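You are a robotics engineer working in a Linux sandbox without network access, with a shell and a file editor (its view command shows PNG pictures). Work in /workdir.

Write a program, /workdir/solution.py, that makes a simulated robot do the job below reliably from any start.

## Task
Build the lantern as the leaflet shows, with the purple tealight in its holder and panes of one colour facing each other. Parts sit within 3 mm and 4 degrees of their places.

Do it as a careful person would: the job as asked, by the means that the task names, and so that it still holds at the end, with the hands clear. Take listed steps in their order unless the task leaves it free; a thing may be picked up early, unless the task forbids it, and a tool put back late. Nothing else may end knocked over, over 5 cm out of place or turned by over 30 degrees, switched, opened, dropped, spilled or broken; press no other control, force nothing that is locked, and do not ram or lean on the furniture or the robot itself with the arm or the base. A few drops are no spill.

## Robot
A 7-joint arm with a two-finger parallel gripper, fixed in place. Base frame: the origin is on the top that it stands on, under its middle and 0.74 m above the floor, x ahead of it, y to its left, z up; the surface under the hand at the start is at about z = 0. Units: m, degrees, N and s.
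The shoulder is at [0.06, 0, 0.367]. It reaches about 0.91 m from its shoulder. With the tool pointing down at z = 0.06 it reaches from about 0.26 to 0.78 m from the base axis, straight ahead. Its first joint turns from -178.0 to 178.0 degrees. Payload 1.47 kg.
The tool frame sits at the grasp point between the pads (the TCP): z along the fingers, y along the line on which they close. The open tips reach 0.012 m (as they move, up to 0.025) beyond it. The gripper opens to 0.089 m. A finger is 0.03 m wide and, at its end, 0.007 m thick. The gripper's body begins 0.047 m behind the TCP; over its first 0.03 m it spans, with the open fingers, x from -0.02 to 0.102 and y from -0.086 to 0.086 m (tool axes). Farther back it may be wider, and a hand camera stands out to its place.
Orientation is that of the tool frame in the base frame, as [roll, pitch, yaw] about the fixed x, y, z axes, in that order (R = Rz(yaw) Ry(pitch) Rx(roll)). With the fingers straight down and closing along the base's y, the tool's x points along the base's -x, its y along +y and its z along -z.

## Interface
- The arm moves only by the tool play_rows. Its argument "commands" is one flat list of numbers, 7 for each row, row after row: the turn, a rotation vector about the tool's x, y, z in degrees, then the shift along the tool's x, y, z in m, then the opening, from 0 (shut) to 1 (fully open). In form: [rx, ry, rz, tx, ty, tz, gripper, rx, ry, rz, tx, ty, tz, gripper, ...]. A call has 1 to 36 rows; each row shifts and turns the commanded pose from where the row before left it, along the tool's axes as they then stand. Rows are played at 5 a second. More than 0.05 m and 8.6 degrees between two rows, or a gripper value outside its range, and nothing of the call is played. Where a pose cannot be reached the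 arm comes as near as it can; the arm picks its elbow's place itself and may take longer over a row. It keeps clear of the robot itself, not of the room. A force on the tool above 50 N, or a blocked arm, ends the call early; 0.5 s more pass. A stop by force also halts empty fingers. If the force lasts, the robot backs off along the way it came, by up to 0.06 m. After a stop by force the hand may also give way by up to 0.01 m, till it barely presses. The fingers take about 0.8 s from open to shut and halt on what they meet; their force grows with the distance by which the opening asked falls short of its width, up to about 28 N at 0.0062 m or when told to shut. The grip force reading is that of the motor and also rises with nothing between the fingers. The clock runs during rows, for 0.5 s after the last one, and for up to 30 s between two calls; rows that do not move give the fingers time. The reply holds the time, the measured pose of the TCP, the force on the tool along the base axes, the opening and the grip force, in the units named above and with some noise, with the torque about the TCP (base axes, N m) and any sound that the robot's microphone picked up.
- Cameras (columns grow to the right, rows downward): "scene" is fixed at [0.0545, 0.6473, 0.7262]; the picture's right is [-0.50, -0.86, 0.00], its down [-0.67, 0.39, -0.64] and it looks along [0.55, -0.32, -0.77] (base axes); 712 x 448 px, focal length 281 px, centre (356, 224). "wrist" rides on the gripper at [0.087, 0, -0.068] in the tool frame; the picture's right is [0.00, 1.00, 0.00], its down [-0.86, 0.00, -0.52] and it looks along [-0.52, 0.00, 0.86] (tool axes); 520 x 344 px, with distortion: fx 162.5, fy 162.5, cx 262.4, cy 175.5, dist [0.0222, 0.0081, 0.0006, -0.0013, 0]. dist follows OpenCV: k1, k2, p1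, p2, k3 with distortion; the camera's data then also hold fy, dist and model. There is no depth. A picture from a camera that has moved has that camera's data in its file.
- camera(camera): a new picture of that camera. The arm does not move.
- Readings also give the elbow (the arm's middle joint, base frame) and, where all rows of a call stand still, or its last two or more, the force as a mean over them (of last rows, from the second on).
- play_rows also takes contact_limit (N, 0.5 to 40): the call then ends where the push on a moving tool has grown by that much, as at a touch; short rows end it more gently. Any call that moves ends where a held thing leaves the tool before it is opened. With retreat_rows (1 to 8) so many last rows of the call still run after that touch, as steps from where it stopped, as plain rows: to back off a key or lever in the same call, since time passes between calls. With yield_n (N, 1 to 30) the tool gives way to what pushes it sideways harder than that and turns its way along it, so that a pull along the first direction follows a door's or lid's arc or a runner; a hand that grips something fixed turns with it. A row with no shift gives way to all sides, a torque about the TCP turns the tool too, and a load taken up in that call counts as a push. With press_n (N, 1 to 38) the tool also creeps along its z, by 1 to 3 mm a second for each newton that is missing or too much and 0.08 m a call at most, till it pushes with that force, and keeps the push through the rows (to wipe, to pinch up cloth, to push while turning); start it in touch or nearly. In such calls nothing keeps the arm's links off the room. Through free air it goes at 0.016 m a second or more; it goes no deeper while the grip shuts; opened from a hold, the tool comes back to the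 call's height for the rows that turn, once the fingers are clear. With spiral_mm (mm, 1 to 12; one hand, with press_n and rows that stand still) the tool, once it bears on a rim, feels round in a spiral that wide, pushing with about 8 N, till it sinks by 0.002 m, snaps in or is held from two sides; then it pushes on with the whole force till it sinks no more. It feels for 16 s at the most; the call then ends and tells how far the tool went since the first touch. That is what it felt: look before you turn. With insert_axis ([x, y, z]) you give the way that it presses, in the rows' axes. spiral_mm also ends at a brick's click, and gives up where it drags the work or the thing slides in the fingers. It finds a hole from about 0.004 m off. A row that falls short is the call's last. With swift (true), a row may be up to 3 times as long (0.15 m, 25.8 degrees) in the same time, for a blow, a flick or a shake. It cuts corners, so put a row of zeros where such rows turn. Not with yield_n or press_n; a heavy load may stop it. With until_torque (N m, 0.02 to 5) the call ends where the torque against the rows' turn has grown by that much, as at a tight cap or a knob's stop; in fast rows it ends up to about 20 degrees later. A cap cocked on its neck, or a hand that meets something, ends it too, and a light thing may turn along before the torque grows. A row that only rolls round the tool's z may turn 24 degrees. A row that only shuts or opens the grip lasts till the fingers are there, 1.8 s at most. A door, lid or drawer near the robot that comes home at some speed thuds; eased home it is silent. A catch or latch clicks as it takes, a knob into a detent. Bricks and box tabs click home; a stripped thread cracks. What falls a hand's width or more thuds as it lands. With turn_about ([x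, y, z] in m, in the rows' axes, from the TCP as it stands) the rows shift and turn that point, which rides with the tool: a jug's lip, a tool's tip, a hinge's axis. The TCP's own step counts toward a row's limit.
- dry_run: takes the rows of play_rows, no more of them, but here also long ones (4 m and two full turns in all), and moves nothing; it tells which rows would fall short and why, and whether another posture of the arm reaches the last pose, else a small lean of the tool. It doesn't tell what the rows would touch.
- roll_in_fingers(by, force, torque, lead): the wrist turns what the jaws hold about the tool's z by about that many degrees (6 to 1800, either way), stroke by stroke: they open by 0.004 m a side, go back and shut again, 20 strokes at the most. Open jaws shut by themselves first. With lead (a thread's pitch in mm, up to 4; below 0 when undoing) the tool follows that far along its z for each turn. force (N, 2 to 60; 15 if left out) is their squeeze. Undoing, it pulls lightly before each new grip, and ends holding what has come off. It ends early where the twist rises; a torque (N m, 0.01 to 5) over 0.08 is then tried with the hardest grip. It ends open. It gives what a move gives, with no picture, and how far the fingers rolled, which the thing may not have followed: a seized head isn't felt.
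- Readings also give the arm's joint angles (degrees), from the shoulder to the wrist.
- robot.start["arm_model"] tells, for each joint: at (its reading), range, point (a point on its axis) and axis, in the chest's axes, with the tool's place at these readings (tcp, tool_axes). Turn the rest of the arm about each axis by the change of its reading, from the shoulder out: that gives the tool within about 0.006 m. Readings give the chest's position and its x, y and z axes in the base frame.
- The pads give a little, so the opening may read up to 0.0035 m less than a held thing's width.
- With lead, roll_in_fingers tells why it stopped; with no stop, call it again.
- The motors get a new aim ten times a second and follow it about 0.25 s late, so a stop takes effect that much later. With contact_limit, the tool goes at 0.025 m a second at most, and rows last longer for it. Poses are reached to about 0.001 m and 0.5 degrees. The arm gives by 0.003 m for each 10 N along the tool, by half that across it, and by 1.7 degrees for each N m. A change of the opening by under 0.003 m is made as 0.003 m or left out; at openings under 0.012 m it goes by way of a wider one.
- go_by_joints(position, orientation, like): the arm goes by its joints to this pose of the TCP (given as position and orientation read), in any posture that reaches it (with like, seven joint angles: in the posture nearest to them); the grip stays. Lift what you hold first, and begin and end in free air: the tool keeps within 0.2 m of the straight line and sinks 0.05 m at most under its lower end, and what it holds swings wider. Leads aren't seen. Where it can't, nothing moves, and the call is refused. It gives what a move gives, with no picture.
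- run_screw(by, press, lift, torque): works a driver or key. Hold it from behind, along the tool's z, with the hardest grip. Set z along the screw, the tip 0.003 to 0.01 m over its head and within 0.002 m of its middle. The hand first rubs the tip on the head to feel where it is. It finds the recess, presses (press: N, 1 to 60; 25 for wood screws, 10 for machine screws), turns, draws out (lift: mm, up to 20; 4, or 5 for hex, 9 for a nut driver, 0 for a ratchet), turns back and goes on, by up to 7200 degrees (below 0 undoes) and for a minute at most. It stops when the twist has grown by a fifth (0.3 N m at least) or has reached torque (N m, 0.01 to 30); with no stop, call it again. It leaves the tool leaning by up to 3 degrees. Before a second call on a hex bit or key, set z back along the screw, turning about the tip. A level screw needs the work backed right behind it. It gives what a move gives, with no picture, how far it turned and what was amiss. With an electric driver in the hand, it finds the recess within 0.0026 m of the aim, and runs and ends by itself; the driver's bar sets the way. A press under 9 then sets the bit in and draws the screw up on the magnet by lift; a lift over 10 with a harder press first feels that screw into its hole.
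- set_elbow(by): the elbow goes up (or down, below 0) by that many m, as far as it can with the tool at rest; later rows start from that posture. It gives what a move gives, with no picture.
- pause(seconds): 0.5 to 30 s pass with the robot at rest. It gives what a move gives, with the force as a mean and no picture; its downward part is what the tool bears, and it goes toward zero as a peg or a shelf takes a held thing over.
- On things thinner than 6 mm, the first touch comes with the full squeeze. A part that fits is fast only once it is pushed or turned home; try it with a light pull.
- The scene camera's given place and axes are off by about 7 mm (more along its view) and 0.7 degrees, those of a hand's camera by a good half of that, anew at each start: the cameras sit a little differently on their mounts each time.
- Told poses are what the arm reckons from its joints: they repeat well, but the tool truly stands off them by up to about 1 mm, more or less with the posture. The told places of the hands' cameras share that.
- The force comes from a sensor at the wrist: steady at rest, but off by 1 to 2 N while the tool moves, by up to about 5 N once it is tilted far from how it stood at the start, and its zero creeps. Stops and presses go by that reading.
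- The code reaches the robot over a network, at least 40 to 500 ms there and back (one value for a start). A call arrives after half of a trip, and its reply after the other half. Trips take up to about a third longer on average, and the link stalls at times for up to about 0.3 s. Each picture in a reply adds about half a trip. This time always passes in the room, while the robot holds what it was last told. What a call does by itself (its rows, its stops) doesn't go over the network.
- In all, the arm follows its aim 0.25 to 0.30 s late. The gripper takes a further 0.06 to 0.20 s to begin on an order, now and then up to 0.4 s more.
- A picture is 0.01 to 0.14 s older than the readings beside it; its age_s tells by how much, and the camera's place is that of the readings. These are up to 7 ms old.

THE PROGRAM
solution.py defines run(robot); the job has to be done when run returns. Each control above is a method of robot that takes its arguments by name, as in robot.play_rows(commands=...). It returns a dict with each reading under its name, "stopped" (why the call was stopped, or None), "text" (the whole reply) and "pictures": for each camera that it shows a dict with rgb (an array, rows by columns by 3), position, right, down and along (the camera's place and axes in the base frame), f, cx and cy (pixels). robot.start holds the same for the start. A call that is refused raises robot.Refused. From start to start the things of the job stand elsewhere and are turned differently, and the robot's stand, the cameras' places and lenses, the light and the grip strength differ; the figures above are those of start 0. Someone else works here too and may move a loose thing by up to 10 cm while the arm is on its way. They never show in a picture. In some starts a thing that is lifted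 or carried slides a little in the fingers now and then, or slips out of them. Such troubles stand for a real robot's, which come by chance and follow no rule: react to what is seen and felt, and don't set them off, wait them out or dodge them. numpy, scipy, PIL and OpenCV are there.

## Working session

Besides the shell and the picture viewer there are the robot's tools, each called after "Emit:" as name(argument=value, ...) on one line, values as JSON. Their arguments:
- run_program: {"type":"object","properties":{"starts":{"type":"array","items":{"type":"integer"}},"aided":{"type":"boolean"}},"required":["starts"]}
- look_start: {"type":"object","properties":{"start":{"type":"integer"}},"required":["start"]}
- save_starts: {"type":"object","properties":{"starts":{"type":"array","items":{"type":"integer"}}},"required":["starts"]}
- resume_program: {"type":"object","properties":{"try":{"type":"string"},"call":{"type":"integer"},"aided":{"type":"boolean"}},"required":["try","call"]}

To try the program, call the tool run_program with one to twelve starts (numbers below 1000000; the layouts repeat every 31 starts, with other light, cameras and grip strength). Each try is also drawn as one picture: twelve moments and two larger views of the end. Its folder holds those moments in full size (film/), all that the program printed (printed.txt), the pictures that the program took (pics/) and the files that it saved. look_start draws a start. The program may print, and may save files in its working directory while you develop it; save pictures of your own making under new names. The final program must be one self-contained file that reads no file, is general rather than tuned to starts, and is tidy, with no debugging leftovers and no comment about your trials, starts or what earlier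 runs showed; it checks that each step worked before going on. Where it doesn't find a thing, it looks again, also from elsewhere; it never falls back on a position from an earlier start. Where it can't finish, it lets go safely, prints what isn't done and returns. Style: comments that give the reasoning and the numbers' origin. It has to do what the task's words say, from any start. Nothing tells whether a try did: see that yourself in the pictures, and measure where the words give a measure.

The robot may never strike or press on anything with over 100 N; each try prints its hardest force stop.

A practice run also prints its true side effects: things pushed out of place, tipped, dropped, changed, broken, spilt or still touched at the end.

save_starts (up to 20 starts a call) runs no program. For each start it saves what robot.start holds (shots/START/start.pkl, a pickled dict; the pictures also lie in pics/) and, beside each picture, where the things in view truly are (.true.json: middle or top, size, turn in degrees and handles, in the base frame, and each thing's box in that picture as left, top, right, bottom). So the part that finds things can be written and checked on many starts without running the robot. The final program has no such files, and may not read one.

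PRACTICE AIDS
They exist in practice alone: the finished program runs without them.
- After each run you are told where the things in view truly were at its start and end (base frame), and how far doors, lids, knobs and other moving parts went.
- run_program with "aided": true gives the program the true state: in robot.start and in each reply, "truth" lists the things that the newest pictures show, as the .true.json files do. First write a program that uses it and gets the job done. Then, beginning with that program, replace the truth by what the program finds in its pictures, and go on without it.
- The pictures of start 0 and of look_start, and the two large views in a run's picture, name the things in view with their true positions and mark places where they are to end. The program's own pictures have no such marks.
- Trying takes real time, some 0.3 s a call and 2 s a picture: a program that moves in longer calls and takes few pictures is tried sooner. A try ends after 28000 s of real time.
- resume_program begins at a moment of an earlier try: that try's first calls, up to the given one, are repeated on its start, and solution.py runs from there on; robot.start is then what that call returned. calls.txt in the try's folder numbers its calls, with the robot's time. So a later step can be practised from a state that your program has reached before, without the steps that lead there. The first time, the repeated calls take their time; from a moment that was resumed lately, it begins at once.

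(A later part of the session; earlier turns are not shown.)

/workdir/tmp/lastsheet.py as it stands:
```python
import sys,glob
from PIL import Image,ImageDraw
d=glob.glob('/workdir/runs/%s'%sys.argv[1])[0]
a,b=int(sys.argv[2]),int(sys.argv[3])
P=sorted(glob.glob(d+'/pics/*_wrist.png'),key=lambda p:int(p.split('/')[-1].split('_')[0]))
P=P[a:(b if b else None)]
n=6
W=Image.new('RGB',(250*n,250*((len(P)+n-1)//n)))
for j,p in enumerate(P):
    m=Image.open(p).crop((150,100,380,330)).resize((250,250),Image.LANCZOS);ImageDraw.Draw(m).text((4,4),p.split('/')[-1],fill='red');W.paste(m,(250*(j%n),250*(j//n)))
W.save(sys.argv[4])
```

View /workdir/tmp/v.png

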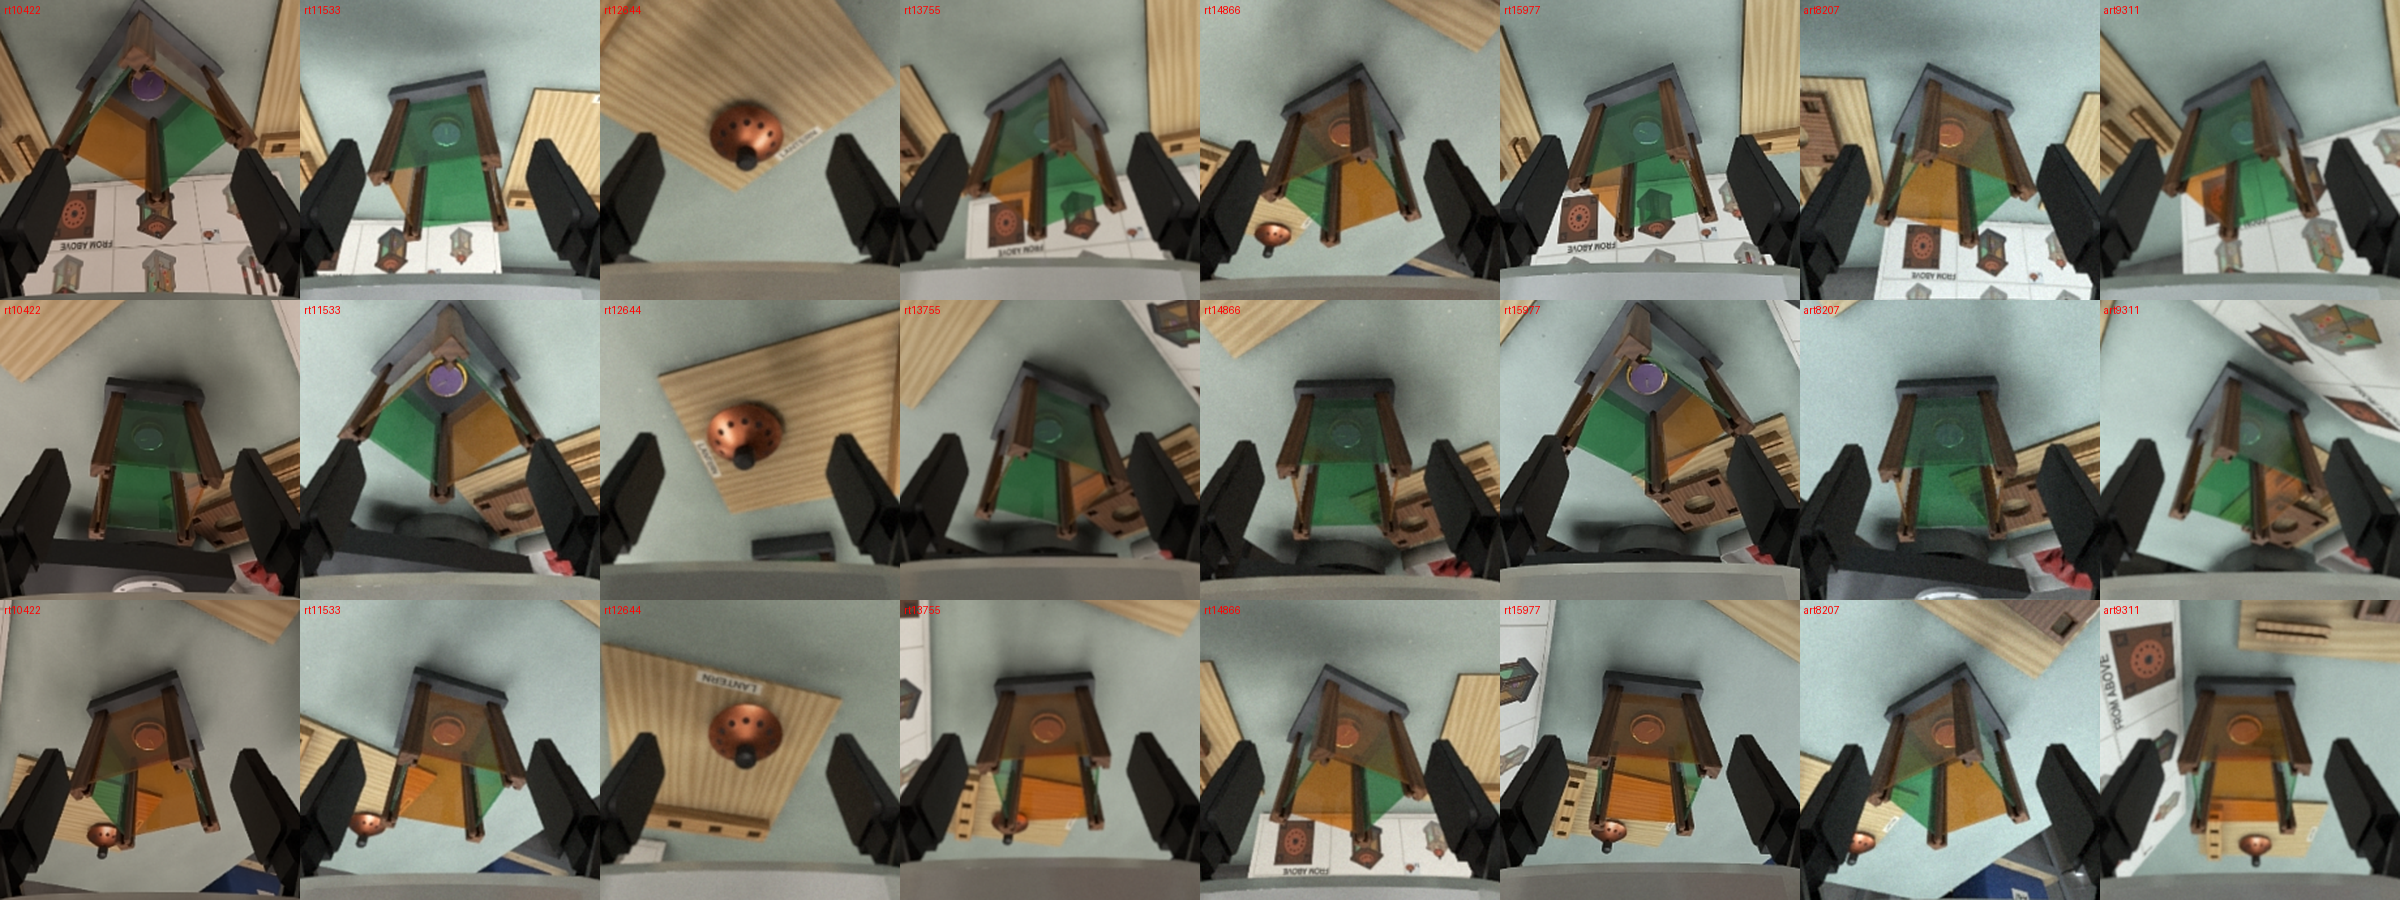

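View /workdir/runs/051_start14866/film.png

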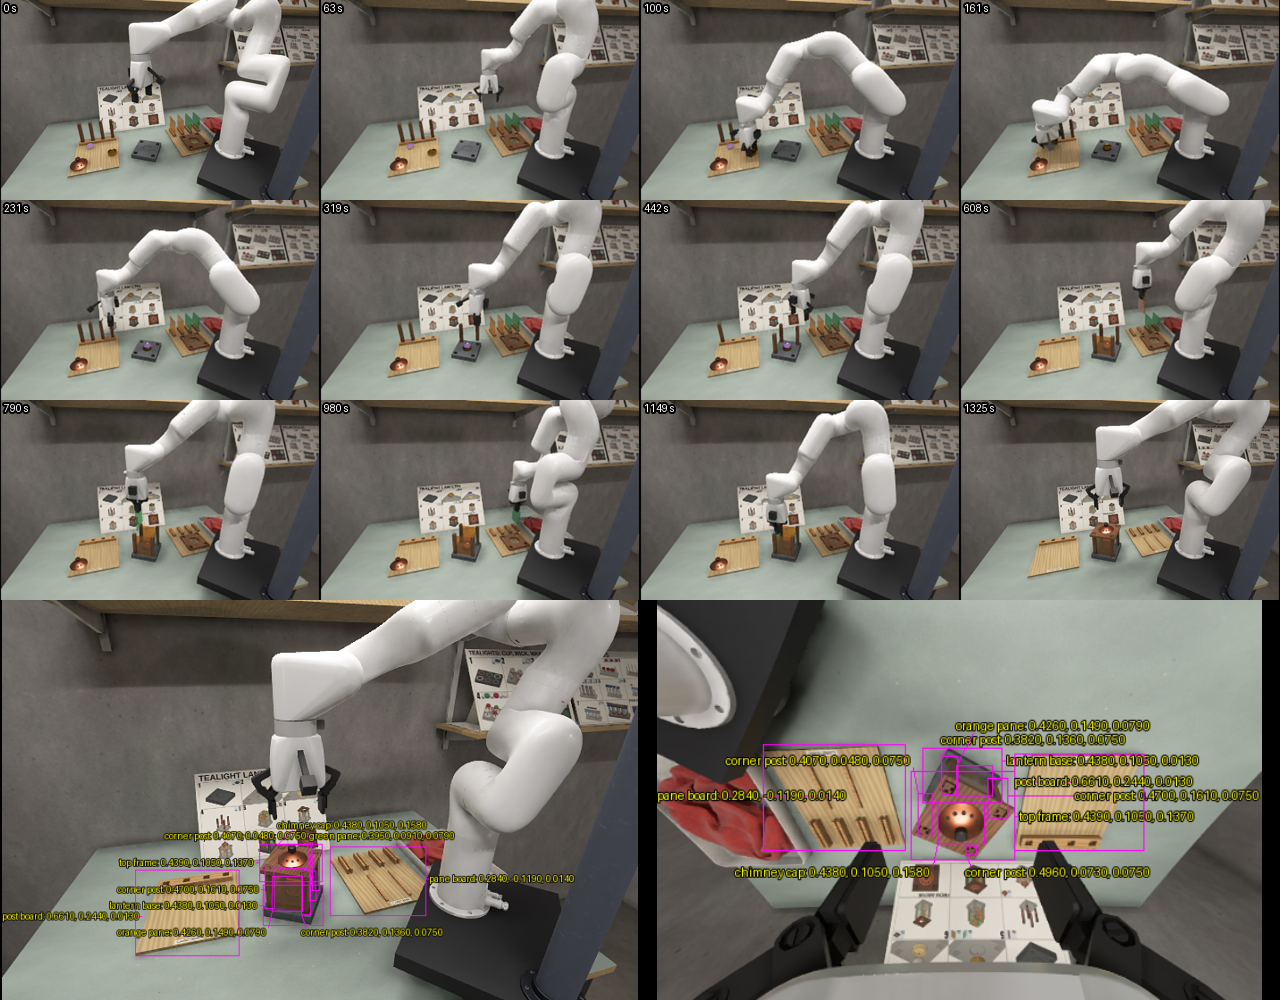

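```bash
cd /workdir && python tmp/lastsheet.py '051_*12644' -30 0 tmp/v1.png; python tmp/lastsheet.py '051_*10422' 6 36 tmp/v2.png; python tmp/lastsheet.py '051_*10422' -54 -18 tmp/v3.png; ls runs/051_start10422/pics | grep wrist.png | sort -n | tr '\n' ' '; echo; ls runs/051_start14866/pics | grep wrist.png | sort -n | tr '\n' ' '
```

```text
000_wrist.png 007_wrist.png 015_wrist.png 017_wrist.png 019_wrist.png 023_wrist.png 025_wrist.png 028_wrist.png 030_wrist.png 034_wrist.png 036_wrist.png 039_wrist.png 041_wrist.png 049_wrist.png 051_wrist.png 055_wrist.png 060_wrist.png 075_wrist.png 078_wrist.png 080_wrist.png 084_wrist.png 086_wrist.png 088_wrist.png 090_wrist.png 094_wrist.png 096_wrist.png 098_wrist.png 101_wrist.png 107_wrist.png 110_wrist.png 113_wrist.png 119_wrist.png 137_wrist.png 147_wrist.png 149_wrist.png 152_wrist.png 154_wrist.png 159_wrist.png 163_wrist.png 167_wrist.png 187_wrist.png 199_wrist.png 201_wrist.png 203_wrist.png 206_wrist.png 208_wrist.png 211_wrist.png 217_wrist.png 238_wrist.png 251_wrist.png 253_wrist.png 255_wrist.png 259_wrist.png 262_wrist.png 266_wrist.png 271_wrist.png 290_wrist.png 304_wrist.png 306_wrist.png 309_wrist.png 312_wrist.png 316_wrist.png 320_wrist.png 325_wrist.png 339_wrist.png 355_wrist.png 357_wrist.png 359_wrist.png 365_wrist.png 367_wrist.png 369_wrist.png 375_wrist.png 393_wrist.png 405_wrist.png 407_wrist.png 409_wrist.png 413_wrist.png 416_wrist.png 418_wrist.png 423_wrist.png 433_wrist.png 446_wrist.png 448_wrist.png 450_wrist.png 453_wrist.png 455_wrist.png 458_wrist.png 464_wrist.png 485_wrist.png 500_wrist.png 502_wrist.png 504_wrist.png 507_wrist.png 509_wrist.png 511_wrist.png 516_wrist.png 519_wrist.png 524_wrist.png 527_wrist.png 530_wrist.png 532_wrist.png 534_wrist.png 536_wrist.png 541_wrist.png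 543_wrist.png 546_wrist.png 549_wrist.png 551_wrist.png 553_wrist.png 558_wrist.png 573_wrist.png 586_wrist.png 588_wrist.png 590_wrist.png 593_wrist.png 595_wrist.png 600_wrist.png 605_wrist.png 627_wrist.png 648_wrist.png 650_wrist.png 652_wrist.png 655_wrist.png 657_wrist.png 659_wrist.png 664_wrist.png 677_wrist.png 689_wrist.png 691_wrist.png 693_wrist.png 697_wrist.png 701_wrist.png 705_wrist.png 711_wrist.png 722_wrist.png 759_wrist.png 761_wrist.png 763_wrist.png 
000_wrist.png 007_wrist.png 015_wrist.png 017_wrist.png 019_wrist.png 023_wrist.png 025_wrist.png 028_wrist.png 030_wrist.png 034_wrist.png 038_wrist.png 040_wrist.png 043_wrist.png 045_wrist.png 050_wrist.png 052_wrist.png 058_wrist.png 070_wrist.png 087_wrist.png 089_wrist.png 092_wrist.png 095_wrist.png 100_wrist.png 102_wrist.png 108_wrist.png 122_wrist.png 142_wrist.png 145_wrist.png 147_wrist.png 150_wrist.png 152_wrist.png 155_wrist.png 161_wrist.png 183_wrist.png 203_wrist.png 205_wrist.png 207_wrist.png 210_wrist.png 212_wrist.png 216_wrist.png 221_wrist.png 238_wrist.png 259_wrist.png 261_wrist.png 263_wrist.png 268_wrist.png 271_wrist.png 275_wrist.png 280_wrist.png 295_wrist.png 333_wrist.png 335_wrist.png 338_wrist.png 342_wrist.png 344_wrist.png 349_wrist.png 368_wrist.png 382_wrist.png 384_wrist.png 386_wrist.png 391_wrist.png 393_wrist.png 395_wrist.png 400_wrist.png 412_wrist.png 424_wrist.png 426_wrist.png 429_wrist.png 434_wrist.png 438_wrist.png 440_wrist.png 445_wrist.png 456_wrist.png 477_wrist.png 479_wrist.png 481_wrist.png 484_wrist.png 487_wrist.png 491_wrist.png 496_wrist.png 514_wrist.png 535_wrist.png 537_wrist.png 539_wrist.png 542_wrist.png 546_wrist.png 550_wrist.png 555_wrist.png 572_wrist.png 768_wrist.png 773_wrist.png 776_wrist.png 778_wrist.png 781_wrist.png 783_wrist.png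 785_wrist.png 787_wrist.png 791_wrist.png 794_wrist.png 796_wrist.png 819_wrist.png 821_wrist.png 823_wrist.png 827_wrist.png 831_wrist.png 835_wrist.png 840_wrist.png 860_wrist.png 877_wrist.png 879_wrist.png 881_wrist.png 885_wrist.png 887_wrist.png 889_wrist.png 893_wrist.png 907_wrist.png 917_wrist.png 919_wrist.png 921_wrist.png 925_wrist.png 929_wrist.png 933_wrist.png 938_wrist.png 950_wrist.png 991_wrist.png 993_wrist.png 995_wrist.png 
```

View /workdir/tmp/v1.png

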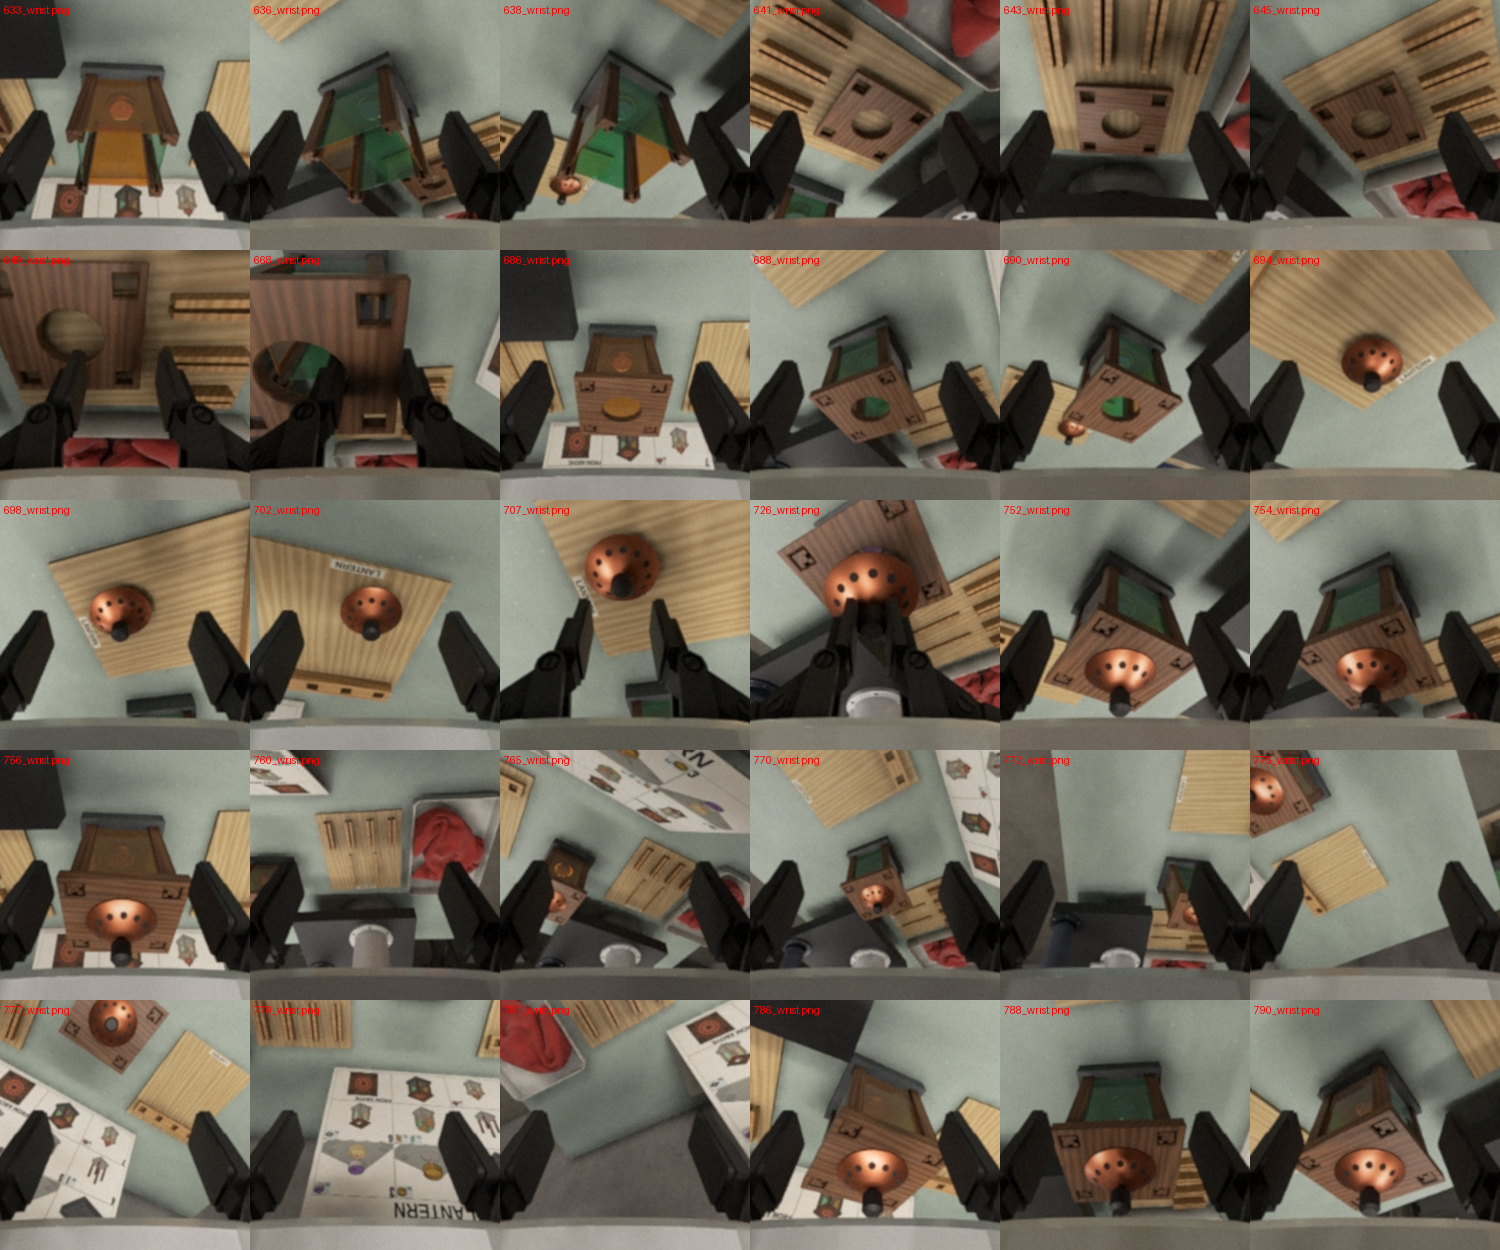

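View /workdir/tmp/v2.png

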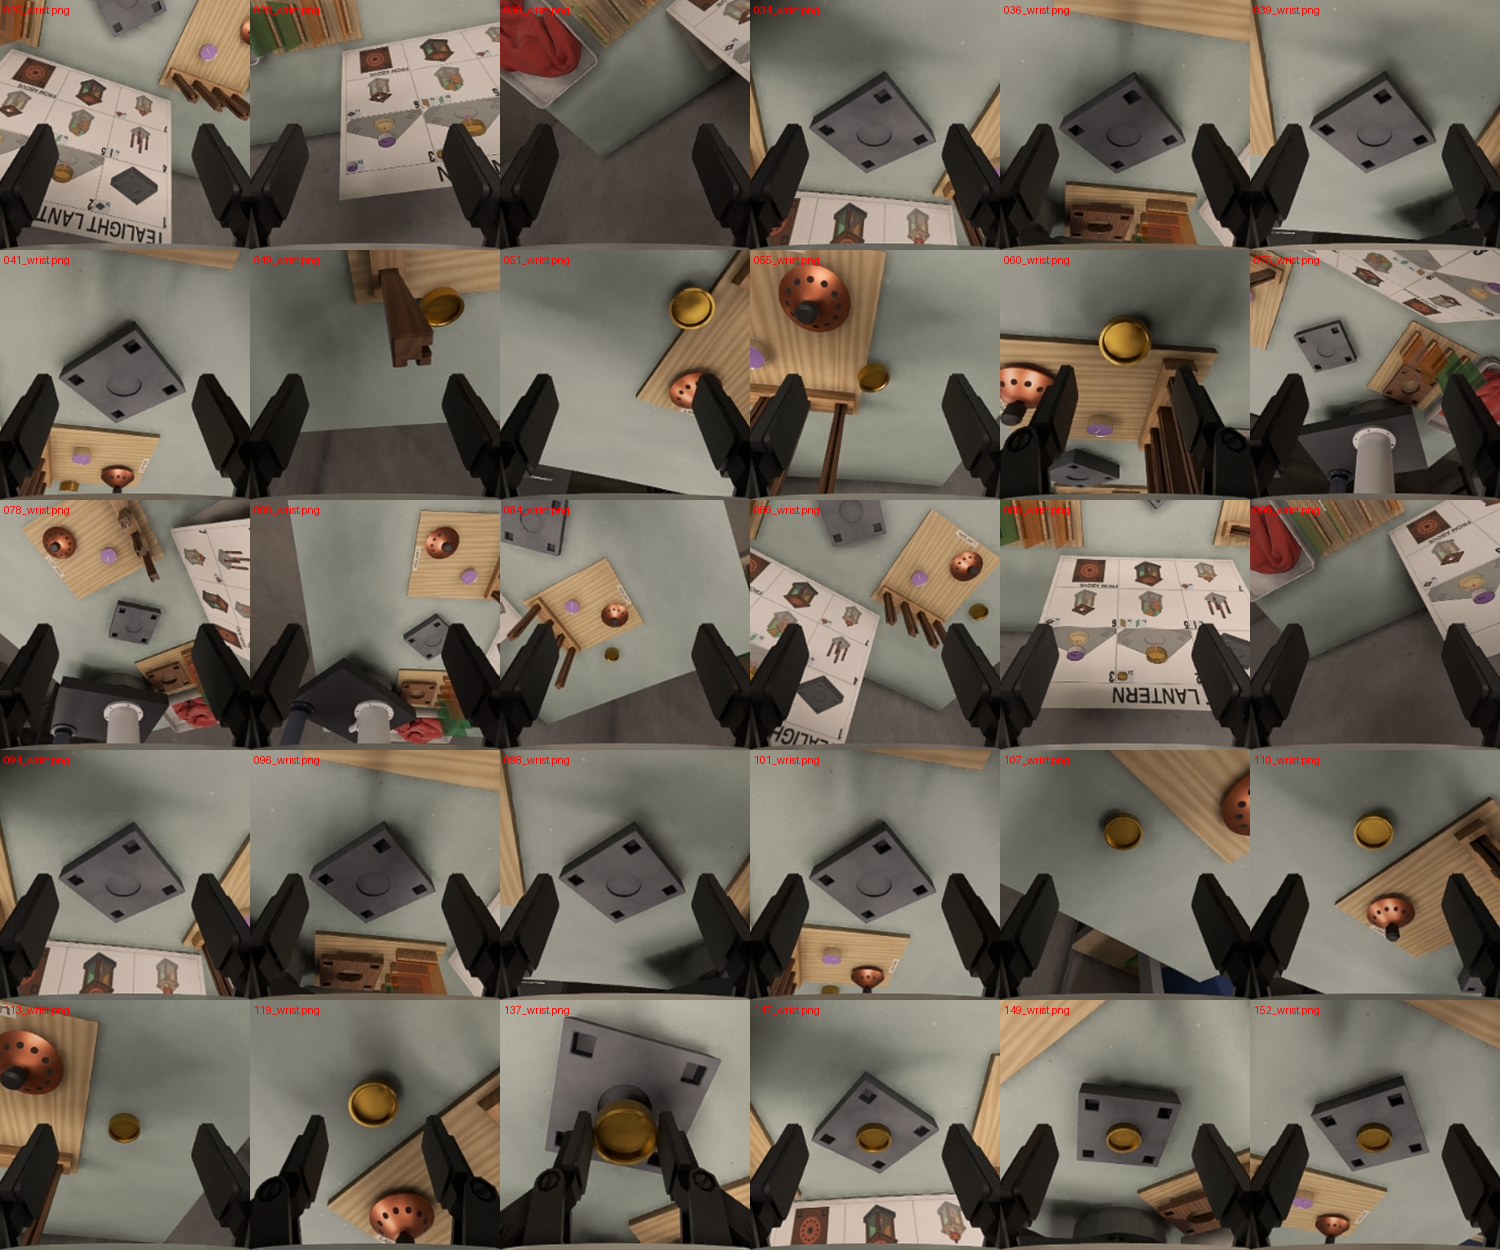

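View /workdir/tmp/v3.png

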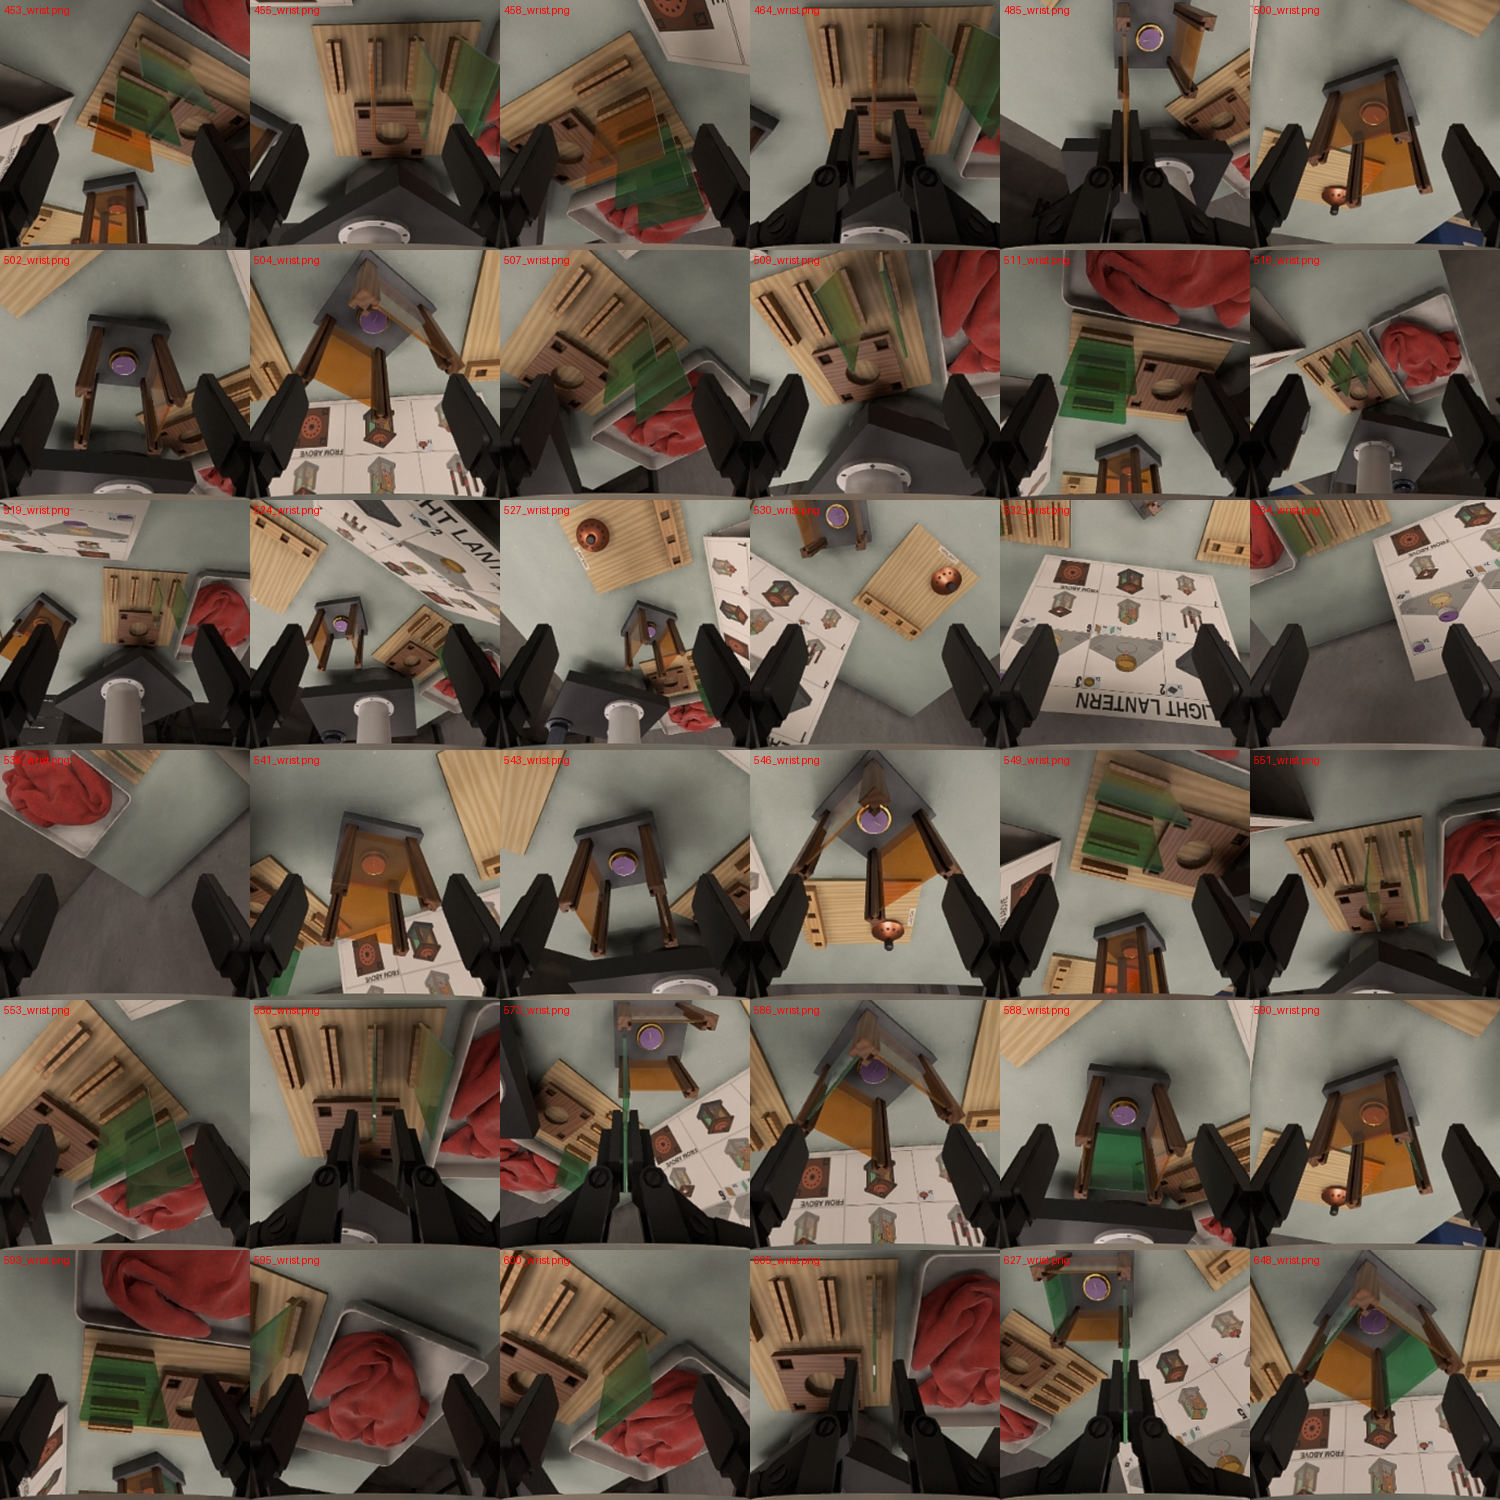

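```bash
cd /workdir && cat > tmp/meas.py <<'E'
import numpy as np
# base; posts; panes; frame; cap   (x, y in mm, turn)
R={
1003:((336,-363,6),[(376,-312,-173),(295,-414,6),(285,-323,-83),(387,-404,96)],[(290,-369,-83),(331,-317,7)],(336,-364,97),(336,-363)),
2011:((230,278,-4),[(181,235,-4),(187,327,-93),(273,229,86),(279,321,176)],[(184,282,86),(232,324,-4)],(230,279,-93),(230,279)),
3029:((409,-2,-26),[(388,60,-116),(471,19,154),(348,-23,-26),(430,-63,64)],[(389,-43,-26),(368,19,64),(430,39,-26)],(410,-1,154),(410,-1)),
4050:((422,125,85),[(381,175,-95),(472,167,174),(373,83,-5),(464,75,85)],[(377,130,85),(427,171,-5)],(423,126,-95),(423,126)),
5077:((279,-355,-168),[(315,-301,-168),(334,-391,102),(225,-319,-79),(243,-410,12)],[(234,-365,-78),(289,-400,12)],(279,-356,102),(280,-355)),
6101:((320,37,-143),[(312,-28,38),(255,46,-53),(329,101,-143),(385,28,128)],[(292,74,37)],(320,38,-52),(320,37)),
7130:((494,-19,-144),[(430,-8,-54),(505,46,-144),(484,-83,36),(558,-29,126)],[(468,19,36),(532,8,-54)],(494,-19,-144),(494,-19)),
8207:((396,99,-71),[(338,127,-71),(425,157,-161),(368,40,19),(455,70,109)],[(381,142,19)],(397,99,-71),(396,99)),
9311:((335,-363,6),[(376,-312,-174),(295,-414,6),(284,-323,-84),(386,-404,96)],[(290,-369,-83),(330,-317,6)],(335,-364,96),(336,-363)),
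10422:((350,51,1),[(303,96,-88),(395,98,180),(305,4,1),(397,6,92)],[(304,49,91),(350,97,1)],(350,51,-89),(351,52)),
11533:((417,108,149),[(402,172,-121),(481,124,149),(354,92,-31),(433,45,59)],[(379,133,59),(442,148,-31)],(418,108,149),(418,108)),
12644:((230,278,-4),[(273,229,85),(187,327,-94),(181,235,-4),(279,321,176)],[(276,275,86),(234,324,-4)],(231,279,-94),(230,278)),
13755:((409,-2,-26),[(388,59,-116),(471,19,154),(347,-23,-26),(431,-64,64)],[(390,-44,-26),(368,18,64),(430,39,-25)],(409,-3,154),(409,-2)),
14866:((438,105,16),[(382,136,-74),(470,161,-164),(407,48,16),(496,73,106)],[(426,149,17),(395,91,-74)],(439,105,-74),(438,105)),
15977:((477,30,57),[(464,94,-123),(541,44,147),(413,17,-33),(490,-33,56)],[(439,55,57),(502,68,-33)],(478,30,147),(478,30)),
}
for k,(b,po,pa,f,c) in R.items():
    loc=lambda p:complex(p[0]-b[0],p[1]-b[1])*np.exp(-1j*np.radians(b[2]))
    q=1j**np.arange(4)
    d=[abs(loc(p)-(46+46j)*q).min() for p in po]+[abs(loc(p)-46*q).min() for p in pa]+[abs(loc(f)),abs(loc(c))]
    a=[abs((p[2]-b[2]+45)%90-45) for p in po+pa+[f]]
    print(k,round(max(d),1),'mm',max(a),'deg')
E
python tmp/meas.py; cat runs/049_start29/printed.txt; md5sum solution.py runs/051_start8207/solution.py runs/049_start26/solution.py; grep -n -i "open(\|truth\|pickle\|imwrite\|\.save(" solution.py; sed -n 1,40p solution.py
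```

```text
1003 1.2 mm 1 deg
2011 1.2 mm 1 deg
3029 1.4 mm 0 deg
4050 1.4 mm 1 deg
5077 1.0 mm 1 deg
6101 1.2 mm 1 deg
7130 1.3 mm 0 deg
8207 1.0 mm 0 deg
9311 1.4 mm 1 deg
10422 1.4 mm 1 deg
11533 1.9 mm 0 deg
12644 1.4 mm 1 deg
13755 1.3 mm 1 deg
14866 1.8 mm 1 deg
15977 1.0 mm 1 deg
Setback: the arm stopped on its way (stopped in row 5: the held thing left the tool; the commanded pose is now the measured one).
Setback: the arm stopped on its way (stopped in row 1: the held thing left the tool; the commanded pose is now the measured one).
The lantern is built.
5a45631f0d5338f25ac18db8ed5428f7  solution.py
5a45631f0d5338f25ac18db8ed5428f7  runs/051_start8207/solution.py
5a45631f0d5338f25ac18db8ed5428f7  runs/049_start26/solution.py
"""Builds the tealight lantern in the leaflet's order: holder, tealight, posts, panes, frame, cap.

The hand's camera first looks over the table, and the parts are found by their colours. Each part
is then measured from close by, by fitting its edges in three pictures, which is good to about
1 mm. It is taken with a grip that also suits its seat, lowered until it touches, and looked at in
its place before the next one is begun. After any setback the hand is freed, the table is looked
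over anew, and the work goes on from what is seen.
"""

import copy
import functools
import itertools
from collections import namedtuple
from operator import itemgetter

import cv2
import numpy as np
from scipy import ndimage
from scipy.spatial.transform import Rotation

MM = 0.001
by_cost = itemgetter(0)     # options are tuples that begin with their cost
by_share = itemgetter(1)    # a fit is a pose and the share of its edges that were found


class Trouble(Exception):
    """A step did not work; the message says what was seen or felt."""


# --------------------------------------------------------------------------
# Poses (4 x 4 matrices, metres and degrees) and boxes
# --------------------------------------------------------------------------

def shift(x=0.0, y=0.0, z=0.0):
    T = np.eye(4)
    T[:3, 3] = x, y, z
    return T


def turn(x=0.0, y=0.0, z=0.0):
```

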